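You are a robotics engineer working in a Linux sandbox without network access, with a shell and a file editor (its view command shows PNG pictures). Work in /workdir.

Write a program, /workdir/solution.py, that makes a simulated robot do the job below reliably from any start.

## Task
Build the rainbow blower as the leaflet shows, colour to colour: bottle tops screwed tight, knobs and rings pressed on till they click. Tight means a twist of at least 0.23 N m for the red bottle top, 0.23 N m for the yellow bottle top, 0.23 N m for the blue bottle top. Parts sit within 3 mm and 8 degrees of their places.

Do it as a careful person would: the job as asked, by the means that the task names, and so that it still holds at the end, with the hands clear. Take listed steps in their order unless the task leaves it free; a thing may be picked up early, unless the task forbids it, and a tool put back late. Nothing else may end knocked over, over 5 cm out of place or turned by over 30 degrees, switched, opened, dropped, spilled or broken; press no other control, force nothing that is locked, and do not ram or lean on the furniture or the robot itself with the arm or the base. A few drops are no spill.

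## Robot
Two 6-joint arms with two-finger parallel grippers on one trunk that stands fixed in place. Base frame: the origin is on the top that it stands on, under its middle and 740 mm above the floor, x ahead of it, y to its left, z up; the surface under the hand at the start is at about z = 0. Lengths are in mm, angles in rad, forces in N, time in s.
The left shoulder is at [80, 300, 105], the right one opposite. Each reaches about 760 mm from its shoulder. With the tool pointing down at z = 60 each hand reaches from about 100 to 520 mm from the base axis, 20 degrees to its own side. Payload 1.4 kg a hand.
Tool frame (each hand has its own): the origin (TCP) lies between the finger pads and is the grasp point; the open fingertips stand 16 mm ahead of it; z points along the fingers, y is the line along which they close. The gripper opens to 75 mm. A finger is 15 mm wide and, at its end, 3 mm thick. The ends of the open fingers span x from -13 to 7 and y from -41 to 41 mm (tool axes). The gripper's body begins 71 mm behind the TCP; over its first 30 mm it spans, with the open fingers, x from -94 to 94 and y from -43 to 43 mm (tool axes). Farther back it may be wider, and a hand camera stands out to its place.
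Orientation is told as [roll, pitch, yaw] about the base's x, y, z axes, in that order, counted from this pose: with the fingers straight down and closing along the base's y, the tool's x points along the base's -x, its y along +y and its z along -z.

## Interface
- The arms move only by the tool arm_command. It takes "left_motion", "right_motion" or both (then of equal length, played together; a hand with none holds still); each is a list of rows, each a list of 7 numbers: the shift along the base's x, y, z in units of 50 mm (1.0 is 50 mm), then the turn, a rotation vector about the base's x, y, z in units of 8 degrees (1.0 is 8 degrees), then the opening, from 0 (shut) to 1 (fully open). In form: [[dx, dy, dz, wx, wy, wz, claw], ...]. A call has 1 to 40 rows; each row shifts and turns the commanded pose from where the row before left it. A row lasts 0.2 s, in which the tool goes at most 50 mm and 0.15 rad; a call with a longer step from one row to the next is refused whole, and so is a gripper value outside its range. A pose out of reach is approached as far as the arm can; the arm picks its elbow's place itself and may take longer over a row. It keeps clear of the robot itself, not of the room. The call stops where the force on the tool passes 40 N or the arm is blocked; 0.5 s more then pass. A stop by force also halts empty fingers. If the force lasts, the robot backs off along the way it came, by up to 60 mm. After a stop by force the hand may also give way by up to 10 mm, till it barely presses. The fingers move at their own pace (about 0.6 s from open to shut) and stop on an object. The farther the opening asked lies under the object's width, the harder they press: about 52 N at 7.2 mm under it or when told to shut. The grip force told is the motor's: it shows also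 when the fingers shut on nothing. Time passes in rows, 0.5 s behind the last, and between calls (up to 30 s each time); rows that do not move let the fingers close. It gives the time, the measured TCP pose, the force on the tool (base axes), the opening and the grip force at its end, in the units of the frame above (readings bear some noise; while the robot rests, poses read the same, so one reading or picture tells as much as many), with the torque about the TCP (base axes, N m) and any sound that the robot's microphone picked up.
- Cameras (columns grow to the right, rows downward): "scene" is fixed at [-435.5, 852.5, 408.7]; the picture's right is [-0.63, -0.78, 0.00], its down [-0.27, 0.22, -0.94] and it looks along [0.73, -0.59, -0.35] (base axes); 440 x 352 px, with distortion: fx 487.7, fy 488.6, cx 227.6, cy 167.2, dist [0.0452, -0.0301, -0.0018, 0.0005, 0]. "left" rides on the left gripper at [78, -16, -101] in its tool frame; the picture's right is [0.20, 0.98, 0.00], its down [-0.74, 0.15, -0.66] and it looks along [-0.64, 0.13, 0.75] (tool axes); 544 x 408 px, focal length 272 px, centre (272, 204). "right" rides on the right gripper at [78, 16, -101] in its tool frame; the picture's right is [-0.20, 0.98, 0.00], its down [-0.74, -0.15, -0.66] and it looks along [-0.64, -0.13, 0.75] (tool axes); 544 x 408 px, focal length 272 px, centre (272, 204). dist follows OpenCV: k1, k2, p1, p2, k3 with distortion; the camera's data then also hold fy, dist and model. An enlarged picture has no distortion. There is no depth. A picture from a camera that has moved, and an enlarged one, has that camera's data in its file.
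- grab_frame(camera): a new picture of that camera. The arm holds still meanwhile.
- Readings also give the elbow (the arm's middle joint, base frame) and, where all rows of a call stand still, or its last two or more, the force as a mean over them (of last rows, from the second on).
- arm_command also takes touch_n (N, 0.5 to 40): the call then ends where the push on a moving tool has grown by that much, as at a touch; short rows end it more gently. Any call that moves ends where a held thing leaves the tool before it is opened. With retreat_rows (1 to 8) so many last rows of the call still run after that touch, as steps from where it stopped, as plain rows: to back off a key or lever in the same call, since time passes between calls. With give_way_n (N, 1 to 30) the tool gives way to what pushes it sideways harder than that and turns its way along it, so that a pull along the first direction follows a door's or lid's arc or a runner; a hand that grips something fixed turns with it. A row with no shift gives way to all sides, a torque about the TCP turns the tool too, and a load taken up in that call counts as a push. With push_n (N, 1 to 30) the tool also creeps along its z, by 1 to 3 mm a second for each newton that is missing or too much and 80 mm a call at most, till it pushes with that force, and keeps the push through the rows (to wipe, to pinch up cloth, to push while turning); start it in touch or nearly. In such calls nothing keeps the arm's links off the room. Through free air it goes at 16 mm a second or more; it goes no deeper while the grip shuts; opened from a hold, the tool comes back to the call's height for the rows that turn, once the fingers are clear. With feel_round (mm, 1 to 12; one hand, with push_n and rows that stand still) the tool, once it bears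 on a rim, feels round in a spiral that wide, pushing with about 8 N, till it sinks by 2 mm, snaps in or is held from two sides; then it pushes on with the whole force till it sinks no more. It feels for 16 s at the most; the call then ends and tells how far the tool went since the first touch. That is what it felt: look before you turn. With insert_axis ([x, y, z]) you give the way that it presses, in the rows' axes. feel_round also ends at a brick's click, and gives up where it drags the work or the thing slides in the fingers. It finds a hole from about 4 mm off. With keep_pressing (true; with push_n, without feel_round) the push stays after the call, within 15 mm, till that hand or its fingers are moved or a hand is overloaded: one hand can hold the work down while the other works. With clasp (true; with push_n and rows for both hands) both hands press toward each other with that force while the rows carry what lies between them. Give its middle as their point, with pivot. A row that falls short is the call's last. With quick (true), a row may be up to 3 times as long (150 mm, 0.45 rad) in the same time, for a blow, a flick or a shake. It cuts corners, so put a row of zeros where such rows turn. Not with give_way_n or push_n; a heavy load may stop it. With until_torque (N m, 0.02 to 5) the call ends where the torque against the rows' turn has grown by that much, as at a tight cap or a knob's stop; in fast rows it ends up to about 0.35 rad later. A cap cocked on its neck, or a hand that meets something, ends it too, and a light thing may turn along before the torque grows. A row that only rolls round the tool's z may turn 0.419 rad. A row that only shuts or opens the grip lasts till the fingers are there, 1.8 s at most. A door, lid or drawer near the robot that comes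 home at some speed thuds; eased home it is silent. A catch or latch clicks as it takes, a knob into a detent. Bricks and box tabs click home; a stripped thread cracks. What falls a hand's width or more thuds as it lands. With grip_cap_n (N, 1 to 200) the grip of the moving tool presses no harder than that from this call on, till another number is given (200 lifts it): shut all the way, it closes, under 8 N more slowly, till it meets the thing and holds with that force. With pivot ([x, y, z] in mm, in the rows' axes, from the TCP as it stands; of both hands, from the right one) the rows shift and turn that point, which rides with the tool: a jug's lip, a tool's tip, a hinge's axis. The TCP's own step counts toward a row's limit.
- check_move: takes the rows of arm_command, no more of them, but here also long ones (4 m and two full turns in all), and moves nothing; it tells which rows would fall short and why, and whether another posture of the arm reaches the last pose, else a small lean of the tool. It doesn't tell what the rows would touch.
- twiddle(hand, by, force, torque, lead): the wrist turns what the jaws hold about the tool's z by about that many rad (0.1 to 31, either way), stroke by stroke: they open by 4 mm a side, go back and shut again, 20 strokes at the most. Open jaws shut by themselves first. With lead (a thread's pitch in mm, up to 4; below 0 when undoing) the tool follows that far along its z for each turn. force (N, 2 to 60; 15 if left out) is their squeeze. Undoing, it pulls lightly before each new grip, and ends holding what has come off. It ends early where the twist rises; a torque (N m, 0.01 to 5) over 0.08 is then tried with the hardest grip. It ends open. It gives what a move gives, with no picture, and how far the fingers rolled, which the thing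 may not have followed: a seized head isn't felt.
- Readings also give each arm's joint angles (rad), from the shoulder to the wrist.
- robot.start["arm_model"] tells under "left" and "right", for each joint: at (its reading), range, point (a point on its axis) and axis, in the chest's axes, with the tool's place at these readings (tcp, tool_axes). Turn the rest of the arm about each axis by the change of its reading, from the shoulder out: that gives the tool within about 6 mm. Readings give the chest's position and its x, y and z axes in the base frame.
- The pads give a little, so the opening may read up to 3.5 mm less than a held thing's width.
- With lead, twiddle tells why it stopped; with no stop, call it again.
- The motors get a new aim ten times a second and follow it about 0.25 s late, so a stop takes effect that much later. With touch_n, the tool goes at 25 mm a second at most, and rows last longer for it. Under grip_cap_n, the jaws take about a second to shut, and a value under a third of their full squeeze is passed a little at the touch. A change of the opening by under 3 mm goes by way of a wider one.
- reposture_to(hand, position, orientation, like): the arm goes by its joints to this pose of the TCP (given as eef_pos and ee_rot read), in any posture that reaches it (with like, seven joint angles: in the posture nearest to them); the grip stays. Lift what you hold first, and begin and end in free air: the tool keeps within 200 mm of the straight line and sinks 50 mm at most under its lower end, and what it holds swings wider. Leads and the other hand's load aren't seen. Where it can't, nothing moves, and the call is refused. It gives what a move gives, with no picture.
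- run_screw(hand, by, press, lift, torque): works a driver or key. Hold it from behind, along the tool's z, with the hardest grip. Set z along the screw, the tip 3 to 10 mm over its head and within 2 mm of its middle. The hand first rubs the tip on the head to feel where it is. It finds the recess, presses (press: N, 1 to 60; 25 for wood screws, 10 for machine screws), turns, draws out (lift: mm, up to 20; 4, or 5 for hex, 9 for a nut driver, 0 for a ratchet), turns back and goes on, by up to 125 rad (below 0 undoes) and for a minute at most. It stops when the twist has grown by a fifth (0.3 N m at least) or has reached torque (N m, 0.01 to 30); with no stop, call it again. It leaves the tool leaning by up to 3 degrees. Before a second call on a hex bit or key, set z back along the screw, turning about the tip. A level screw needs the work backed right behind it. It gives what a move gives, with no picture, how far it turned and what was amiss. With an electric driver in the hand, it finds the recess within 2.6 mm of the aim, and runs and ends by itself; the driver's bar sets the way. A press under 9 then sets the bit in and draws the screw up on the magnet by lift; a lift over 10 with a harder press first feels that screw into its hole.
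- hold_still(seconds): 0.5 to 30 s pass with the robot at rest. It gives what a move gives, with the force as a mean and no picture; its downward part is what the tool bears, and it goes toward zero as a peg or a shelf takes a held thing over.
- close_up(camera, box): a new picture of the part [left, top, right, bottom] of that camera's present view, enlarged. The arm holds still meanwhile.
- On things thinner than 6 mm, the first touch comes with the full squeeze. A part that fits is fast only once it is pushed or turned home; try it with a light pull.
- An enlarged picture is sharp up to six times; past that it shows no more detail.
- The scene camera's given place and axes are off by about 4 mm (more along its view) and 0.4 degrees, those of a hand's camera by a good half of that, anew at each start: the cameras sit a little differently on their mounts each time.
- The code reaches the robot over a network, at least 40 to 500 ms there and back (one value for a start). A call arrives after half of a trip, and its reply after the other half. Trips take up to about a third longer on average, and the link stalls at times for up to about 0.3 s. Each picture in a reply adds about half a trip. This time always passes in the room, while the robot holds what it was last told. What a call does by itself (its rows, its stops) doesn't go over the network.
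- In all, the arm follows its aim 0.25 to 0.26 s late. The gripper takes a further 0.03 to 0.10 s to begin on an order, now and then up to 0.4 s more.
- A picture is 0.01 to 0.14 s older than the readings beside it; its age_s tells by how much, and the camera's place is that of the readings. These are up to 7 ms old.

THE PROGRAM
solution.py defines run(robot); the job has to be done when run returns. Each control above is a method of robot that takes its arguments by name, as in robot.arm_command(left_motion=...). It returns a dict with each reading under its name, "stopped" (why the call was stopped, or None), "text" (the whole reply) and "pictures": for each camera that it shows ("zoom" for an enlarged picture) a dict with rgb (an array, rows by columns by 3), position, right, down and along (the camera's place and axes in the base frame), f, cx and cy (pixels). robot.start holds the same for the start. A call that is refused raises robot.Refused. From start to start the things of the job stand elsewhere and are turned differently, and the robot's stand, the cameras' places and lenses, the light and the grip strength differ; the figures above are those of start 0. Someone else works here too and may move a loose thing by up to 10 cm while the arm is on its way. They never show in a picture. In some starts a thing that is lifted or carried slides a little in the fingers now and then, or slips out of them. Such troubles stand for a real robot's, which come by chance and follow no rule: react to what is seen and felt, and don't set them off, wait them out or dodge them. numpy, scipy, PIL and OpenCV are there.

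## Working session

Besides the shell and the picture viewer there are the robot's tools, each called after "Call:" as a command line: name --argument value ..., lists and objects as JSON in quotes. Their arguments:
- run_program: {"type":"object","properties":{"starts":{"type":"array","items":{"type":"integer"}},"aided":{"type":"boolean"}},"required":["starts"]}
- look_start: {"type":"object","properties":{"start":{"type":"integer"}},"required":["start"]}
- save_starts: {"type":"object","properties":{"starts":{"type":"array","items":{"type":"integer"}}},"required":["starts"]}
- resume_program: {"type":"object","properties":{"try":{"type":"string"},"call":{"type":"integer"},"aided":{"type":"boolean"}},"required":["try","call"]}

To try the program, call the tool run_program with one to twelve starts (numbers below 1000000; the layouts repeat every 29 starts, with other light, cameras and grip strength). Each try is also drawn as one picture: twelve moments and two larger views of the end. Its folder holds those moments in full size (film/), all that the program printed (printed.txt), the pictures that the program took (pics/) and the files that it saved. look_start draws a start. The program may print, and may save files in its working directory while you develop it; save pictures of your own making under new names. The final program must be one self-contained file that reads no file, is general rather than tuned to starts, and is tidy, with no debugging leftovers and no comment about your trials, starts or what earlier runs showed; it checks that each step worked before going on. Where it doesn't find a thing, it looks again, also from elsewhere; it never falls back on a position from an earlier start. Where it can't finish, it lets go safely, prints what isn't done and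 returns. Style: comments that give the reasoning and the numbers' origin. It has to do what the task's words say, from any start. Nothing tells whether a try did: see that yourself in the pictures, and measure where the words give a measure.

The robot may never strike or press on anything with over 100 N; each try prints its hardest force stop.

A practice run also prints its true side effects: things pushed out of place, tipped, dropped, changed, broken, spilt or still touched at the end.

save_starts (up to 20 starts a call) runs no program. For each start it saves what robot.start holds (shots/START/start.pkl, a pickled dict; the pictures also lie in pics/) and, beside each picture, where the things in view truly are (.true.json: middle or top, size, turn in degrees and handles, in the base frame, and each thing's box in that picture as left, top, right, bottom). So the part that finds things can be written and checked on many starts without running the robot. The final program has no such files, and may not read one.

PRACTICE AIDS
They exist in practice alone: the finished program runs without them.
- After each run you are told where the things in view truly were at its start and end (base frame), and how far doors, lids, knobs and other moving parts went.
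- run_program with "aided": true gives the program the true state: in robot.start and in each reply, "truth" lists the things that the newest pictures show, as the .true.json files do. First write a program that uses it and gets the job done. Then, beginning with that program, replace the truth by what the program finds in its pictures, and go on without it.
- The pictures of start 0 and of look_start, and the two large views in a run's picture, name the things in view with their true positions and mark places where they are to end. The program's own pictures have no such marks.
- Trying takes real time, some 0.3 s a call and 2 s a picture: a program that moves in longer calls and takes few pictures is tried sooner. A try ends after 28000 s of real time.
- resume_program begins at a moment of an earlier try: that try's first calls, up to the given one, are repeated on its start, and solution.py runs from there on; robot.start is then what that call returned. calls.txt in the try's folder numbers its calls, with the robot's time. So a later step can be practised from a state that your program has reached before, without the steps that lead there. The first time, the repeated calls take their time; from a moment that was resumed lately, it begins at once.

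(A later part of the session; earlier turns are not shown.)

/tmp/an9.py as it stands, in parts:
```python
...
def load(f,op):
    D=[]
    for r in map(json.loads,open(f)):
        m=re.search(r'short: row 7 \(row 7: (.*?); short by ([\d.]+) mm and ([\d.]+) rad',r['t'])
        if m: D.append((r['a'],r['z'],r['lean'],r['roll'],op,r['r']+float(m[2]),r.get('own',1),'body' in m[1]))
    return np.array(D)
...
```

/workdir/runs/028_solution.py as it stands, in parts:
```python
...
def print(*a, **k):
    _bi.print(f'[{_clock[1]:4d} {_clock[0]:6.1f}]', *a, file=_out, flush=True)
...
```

```bash
cd /workdir && mkdir -p views && python3 - <<'E'
import os,re
from PIL import Image, ImageDraw
S=[22,23,24,25,26,27,28,60,64,67,70,73]
W,H=544,408
for name,part in (('a',S[:6]),('b',S[6:])):
    M=Image.new('RGB',(3*W,2*H))
    for i,s in enumerate(part):
        d=f'runs/029_start{s}/pics'
        fs=sorted([f for f in os.listdir(d) if f.endswith('.png') and 'zoom' in f],key=lambda f:int(f.split('_')[0]))
        im=Image.open(f'{d}/{fs[-1]}').convert('RGB'); print(s,fs[-1],im.size)
        im=im.resize((W,H)); ImageDraw.Draw(im).text((5,5),f'{s} {fs[-1]}',fill=(255,255,0))
        M.paste(im,((i%3)*W,(i//3)*H))
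    M.save(f'views/end029_{name}.png')
E
```

```text
22 760_zoom.png (544, 408)
23 827_zoom.png (544, 408)
24 861_zoom.png (544, 408)
25 741_zoom.png (544, 408)
26 792_zoom.png (544, 408)
27 791_zoom.png (544, 408)
28 874_zoom.png (544, 408)
60 736_zoom.png (544, 408)
64 890_zoom.png (544, 408)
67 854_zoom.png (544, 408)
70 827_zoom.png (544, 408)
73 919_zoom.png (544, 408)
```

View /workdir/views/end029_a.png

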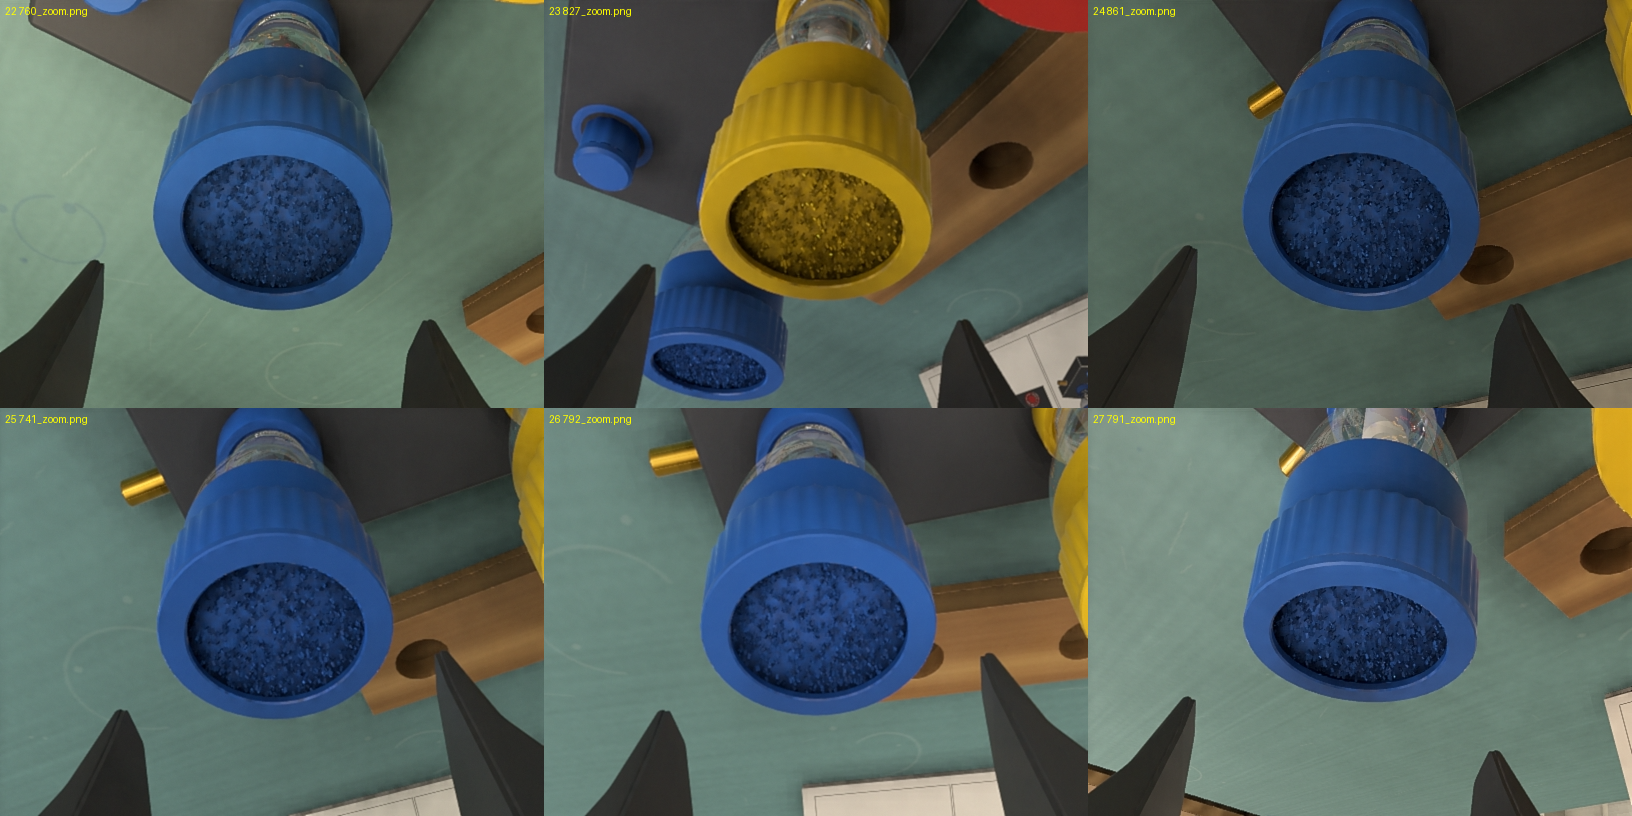

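View /workdir/views/end029_b.png

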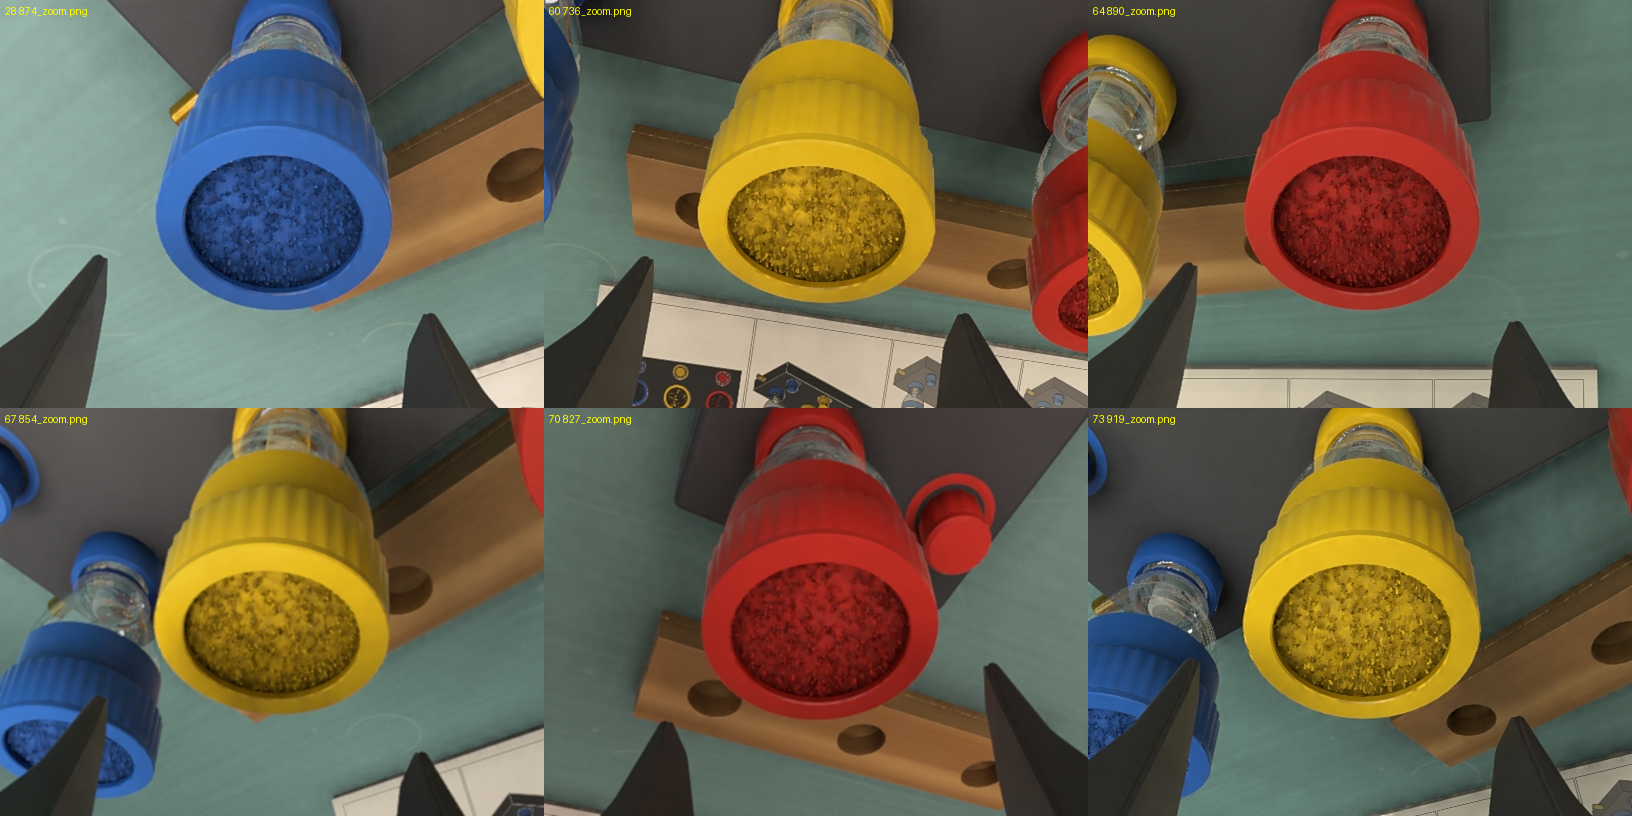

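```bash
cd /workdir && python3 - <<'E'
import os,re,json
from PIL import Image, ImageDraw
d='runs/029_start73/pics'
fs=sorted([f for f in os.listdir(d) if f.endswith('.png')],key=lambda f:int(f.split('_')[0]))
fs=[f for f in fs if 'zoom' not in f and int(f.split('_')[0])>=640]
print(len(fs),fs)
W,H=272,204
for k in range(0,len(fs),30):
    part=fs[k:k+30]
    M=Image.new('RGB',(6*W,5*H))
    for i,f in enumerate(part):
        im=Image.open(f'{d}/{f}').convert('RGB').resize((W,H)); ImageDraw.Draw(im).text((5,5),f,fill=(255,255,0))
        M.paste(im,((i%6)*W,(i//6)*H))
    M.save(f'views/s73_pads_{k//30}.png')
E
ls views | grep s73_pads
```

```text
47 ['646_right.png', '649_right.png', '672_right.png', '675_right.png', '678_right.png', '684_right.png', '688_right.png', '701_right.png', '705_right.png', '708_right.png', '714_right.png', '717_right.png', '734_right.png', '737_right.png', '740_right.png', '746_right.png', '749_right.png', '765_right.png', '772_right.png', '775_left.png', '779_right.png', '781_right.png', '783_right.png', '786_left.png', '789_right.png', '793_left.png', '796_left.png', '807_right.png', '811_left.png', '816_left.png', '819_left.png', '827_left.png', '830_left.png', '833_left.png', '842_left.png', '847_left.png', '862_left.png', '865_left.png', '868_left.png', '874_left.png', '877_left.png', '891_left.png', '894_left.png', '897_left.png', '903_left.png', '906_left.png', '918_left.png']
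s73_pads_0.png
s73_pads_1.png
```

View /workdir/views/s73_pads_0.png

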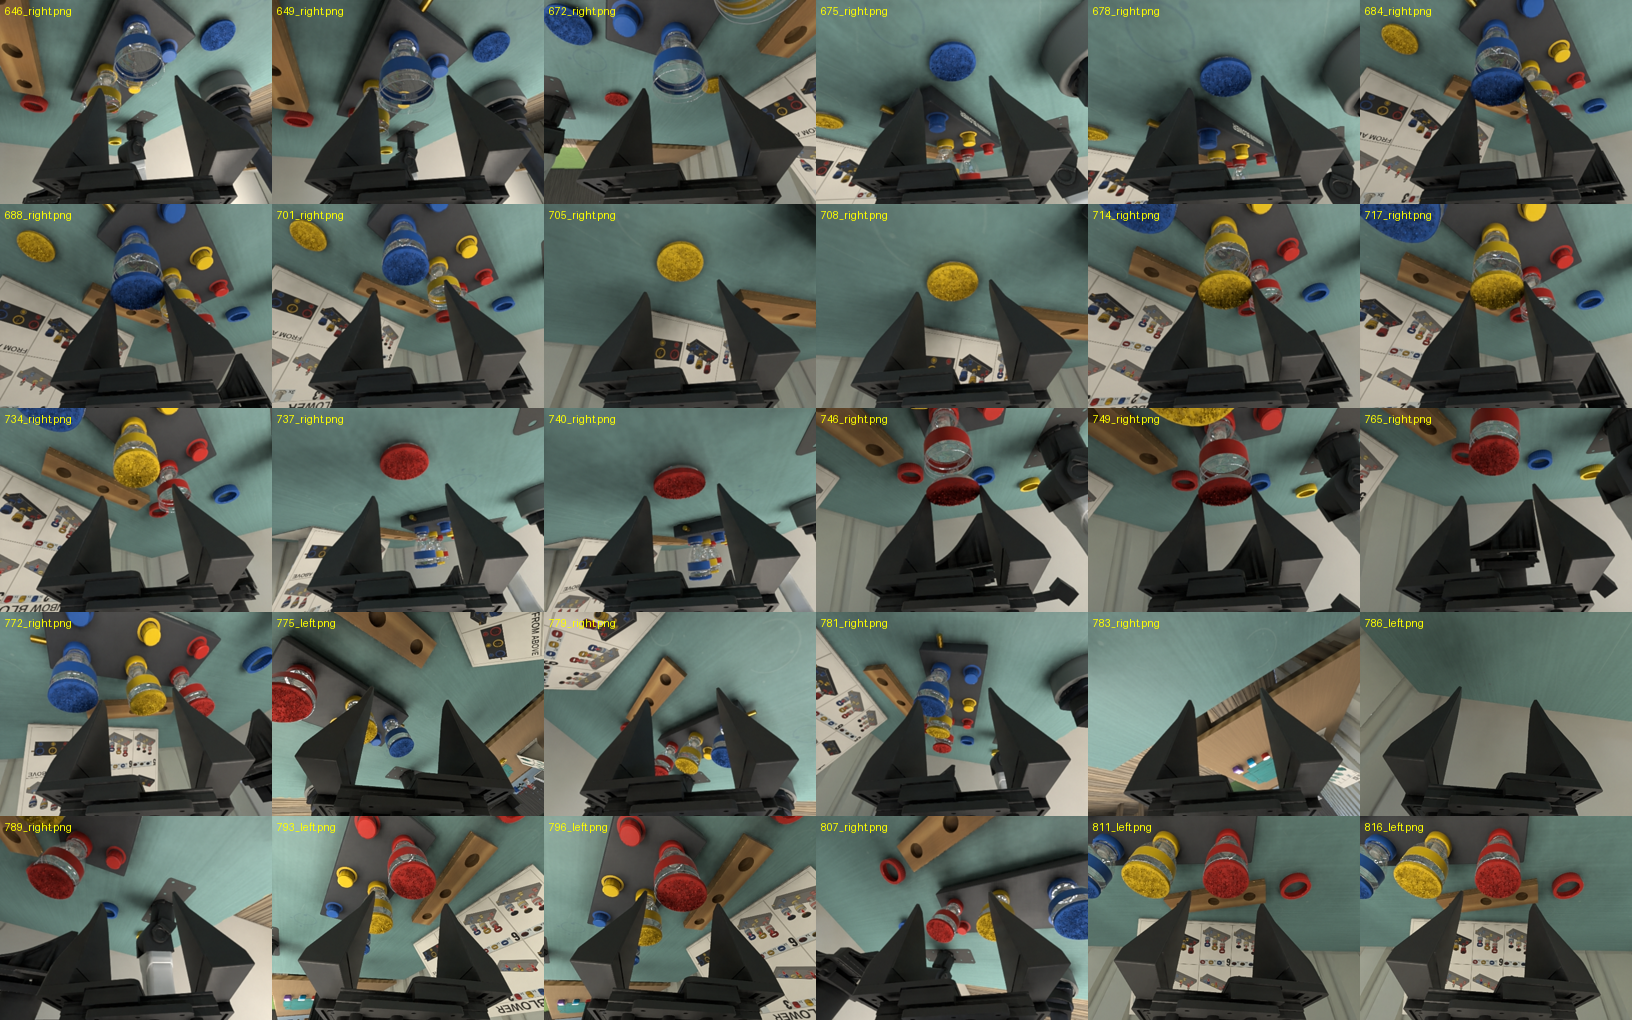

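```bash
cd /workdir && python3 - <<'E'
import os,json
from PIL import Image, ImageDraw
d='runs/029_start73/pics'
fs=sorted([f for f in os.listdir(d) if f.endswith('.png')],key=lambda f:int(f.split('_')[0]))
fs=[f for f in fs if 764<=int(f.split('_')[0])<=821]
print(fs)
sel=[f for f in fs if int(f.split('_')[0]) in (765,766,793,794,796,797,811,812,816,817,819,820)]
W,H=408,306
M=Image.new('RGB',(4*W,3*H))
for i,f in enumerate(sel[:12]):
    im=Image.open(f'{d}/{f}').convert('RGB').resize((W,H)); ImageDraw.Draw(im).text((5,5),f,fill=(255,255,0))
    M.paste(im,((i%4)*W,(i//4)*H))
    j=json.load(open(f'{d}/{f[:-4]}.json')) if os.path.exists(f'{d}/{f[:-4]}.json') else {}
    print(f,{k:j[k] for k in j if k in('position','along')})
M.save('views/s73_redpad.png')
E
ls runs/029_start73/film; ls src; grep -n "not seen in its place" -B45 -A15 solution.py | head -200
```

```text
['765_right.png', '766_zoom.png', '772_right.png', '775_left.png', '779_right.png', '781_right.png', '783_right.png', '786_left.png', '789_right.png', '790_zoom.png', '793_left.png', '794_zoom.png', '796_left.png', '797_zoom.png', '807_right.png', '808_zoom.png', '811_left.png', '812_zoom.png', '816_left.png', '817_zoom.png', '819_left.png', '820_zoom.png']
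765_right.png {'position': [222.9, 48.8, 212.4], 'along': [0.2815, 0.9395, -0.1952]}
766_zoom.png {'position': [222.9, 49.0, 212.0], 'along': [0.2813, 0.9394, -0.196]}
793_left.png {'position': [198.7, 253.5, 257.2], 'along': [0.4638, -0.5975, -0.6541]}
794_zoom.png {'position': [198.8, 253.5, 257.2], 'along': [0.4638, -0.5976, -0.654]}
796_left.png {'position': [205.6, 257.8, 233.9], 'along': [0.461, -0.6053, -0.6488]}
797_zoom.png {'position': [205.1, 258.3, 233.9], 'along': [0.4625, -0.606, -0.6472]}
811_left.png {'position': [166.9, 190.2, 252.5], 'along': [0.7696, -0.0762, -0.634]}
812_zoom.png {'position': [166.9, 190.2, 252.6], 'along': [0.7696, -0.0763, -0.634]}
816_left.png {'position': [167.0, 190.8, 252.6], 'along': [0.7694, -0.0803, -0.6337]}
817_zoom.png {'position': [167.0, 190.8, 252.6], 'along': [0.7694, -0.0803, -0.6337]}
819_left.png {'position': [166.7, 189.1, 228.1], 'along': [0.7804, -0.0835, -0.6197]}
820_zoom.png {'position': [166.7, 189.1, 228.1], 'along': [0.7803, -0.0835, -0.6197]}
00_0s.png
01_36s.png
02_95s.png
03_168s.png
04_235s.png
05_343s.png
06_475s.png
07_650s.png
08_895s.png
09_1046s.png
10_1228s.png
11_1380s.png
00_head.py
10_kin.py
20_arm.py
30_things.py
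40_vision.py
50_world.py
60_plan.py
70_build.py
2132-            if seat is not None:
2133-                if not again:
2134-                    friction = np.clip(arm.force[Z], 0, 2)
2135-                    self.lower(arm, seat, friction + min(levels.push, 6.), inside)
2136-                place = arm.held_over(seat)
2137-                if place[Z] > inside and norm(place[:2]) < 3.6 and not arm.clicked:
2138-                    # It is a millimetre or two off; the spiral finds a hole from 4 mm.
2139-                    width = 3 if again < 2 else 4
2140-                    arm.play([], rest=2, push_n=8, feel_round=width, insert_axis=[0, 0, -1])
2141-                    place = arm.held_over(seat)
2142-                if (place[Z] < inside and norm(place[:2]) < 8) or arm.clicked:
2143-                    part.seat = seat_for(part.kind, colour, levels.rest)
2144-                    if part.kind == 'bottle':
2145-                        self.turned[colour] = 0.
2146-                    return
2147-            self.rise(arm, BOX_TOP + levels.clear + 18 - (arm.pose @ arm.grasp)[Z, 3])
2148-        raise Trouble(f'the {part} does not go into its seat')
2149-
2150-    def drive_home(self, arm, regripped):
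2151-        """Presses or screws on the held part in its seat, lets go, and checks it."""
2152-        part, levels = arm.held, SEATS[arm.held.kind]
2153-        if part.kind == 'bottle':
2154-            home = self.screw(arm)
2155-        else:
2156-            self.lower(arm, self.world.box.pose @ part.seat, levels.push)
2157-            # A catch takes at about 5 N. If a part that was seen sitting level in its seat bears
2158-            # the full push in silence, its catch has taken before.
2159-            firm = regripped and not arm.clicked and arm.force[Z] > levels.push
2160-            home = firm or part.kind not in CLICKING
2161-        self.let_go(arm)
2162-        self.world.move_box(self.world.box.pose)
2163-        home, arm.clicked = home or arm.clicked, False
2164-        if home:
2165-            self.confirm(arm, part)
2166-        elif part.kind in CLICKING:
2167-            raise Trouble(f'the {part} has not clicked, or has come loose again')
2168-
2169-    def confirm(self, arm, part):
2170-        """Looks whether a part that has been let go sits in its place."""
2171-        view = self.world.look(arm)
2172-        part.seat[Z, 3] = BOX_TOP + SEATS[part.kind].home
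2173-        seat = self.box_in(view) @ part.seat
2174-        guesses = [seat @ shift(z=height) for height in (0, 5, 10)]
2175-        seen = self.world.sight(view, part, guesses, SEATED)
2176-        if seen is None:
2177:            self.abandon(arm, part, f'the {part} is not seen in its place')
2178-        off = inverse(seat) @ seen
2179-        distance, degrees = norm(off[:3, 3]), tilt(off) / DEG
2180-        if distance > 3 or degrees > 6:    # the task allows 8 degrees, and the fit may be 2 off
2181-            part.seat, part.pose = None, seen
2182-            raise Trouble(f'the {part} sits {distance:.0f} mm and {degrees:.0f} degrees off')
2183-        part.fast = True
2184-
2185-    def screw(self, arm):
2186-        """One clockwise stroke on the held bottle top, as far as the wrist gets; True if tight."""
2187-        part, turned, tight, careful = arm.held, self.turned, False, False
2188-        colour = part.colour
2189-        # Well past the thread's end without a twist, the box may be turning along: press harder,
2190-        # and look again after a short stroke.
2191-        push = SCREW_PUSH + 8 * (turned[colour] > THREAD + 30 * DEG)
2192-        end = max(THREAD + 35 * DEG, turned[colour] + 20 * DEG)
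```

View /workdir/views/s73_redpad.png

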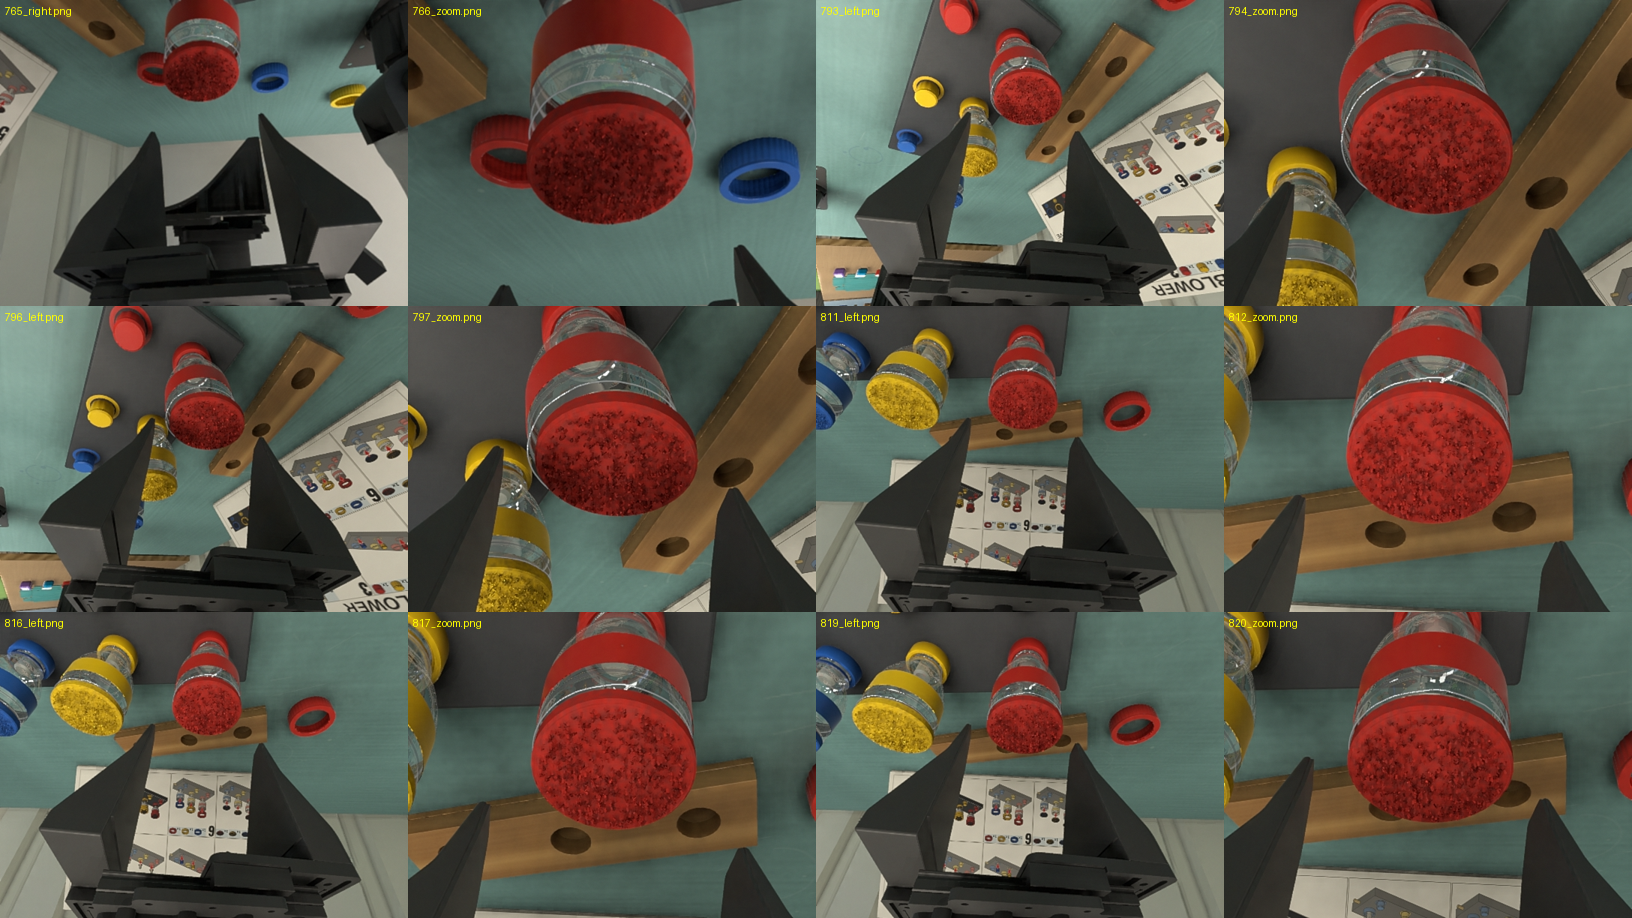

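```bash
cd /workdir && python3 - <<'E'
import os,json
from PIL import Image, ImageDraw
d='runs/029_start73/pics'
fs=sorted([f for f in os.listdir(d) if f.endswith('.png')],key=lambda f:int(f.split('_')[0]))
sel=[f for f in fs if 827<=int(f.split('_')[0]) and 'zoom' in f]
print(sel)
W,H=408,306
M=Image.new('RGB',(4*W,4*H))
for i,f in enumerate(sel[:16]):
    im=Image.open(f'{d}/{f}').convert('RGB').resize((W,H)); ImageDraw.Draw(im).text((5,5),f,fill=(255,255,0))
    M.paste(im,((i%4)*W,(i//4)*H))
M.save('views/s73_end.png')
E
```

```text
['828_zoom.png', '831_zoom.png', '834_zoom.png', '843_zoom.png', '848_zoom.png', '863_zoom.png', '866_zoom.png', '869_zoom.png', '875_zoom.png', '878_zoom.png', '892_zoom.png', '895_zoom.png', '898_zoom.png', '904_zoom.png', '907_zoom.png', '919_zoom.png']
```

View /workdir/views/s73_end.png

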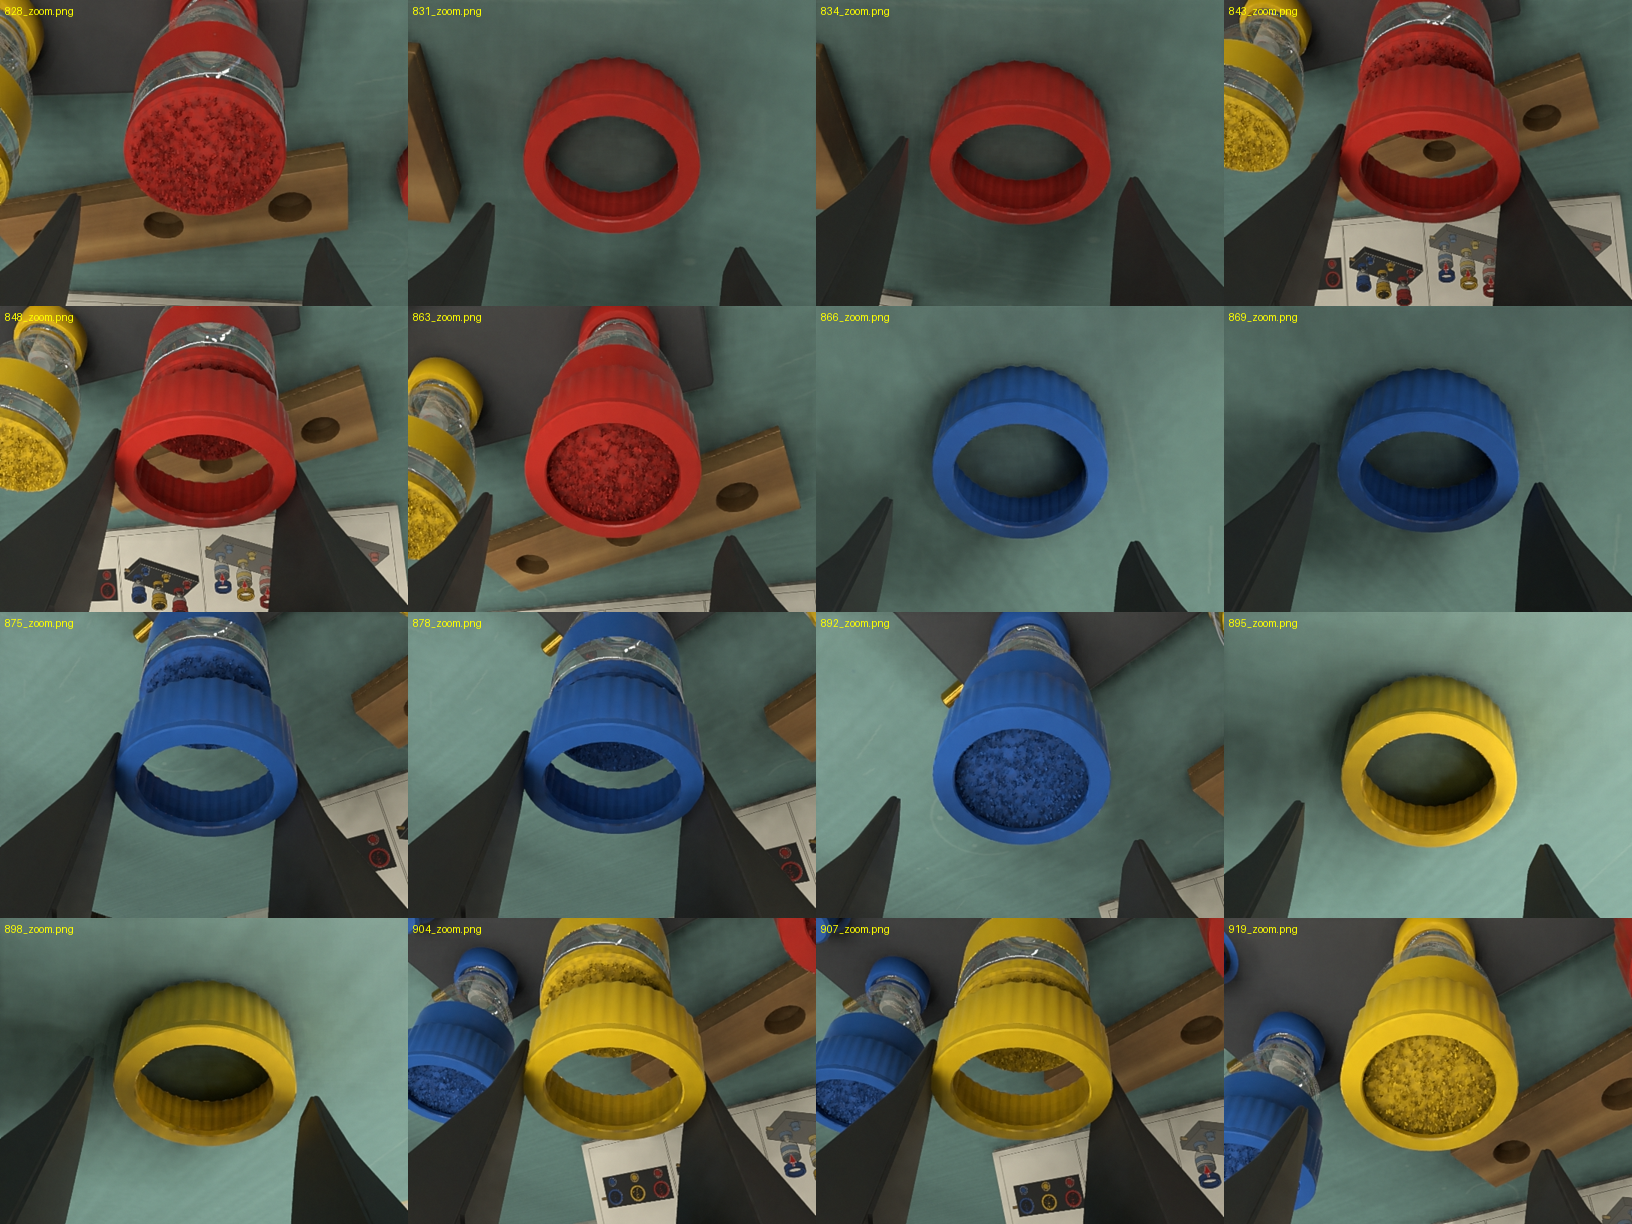

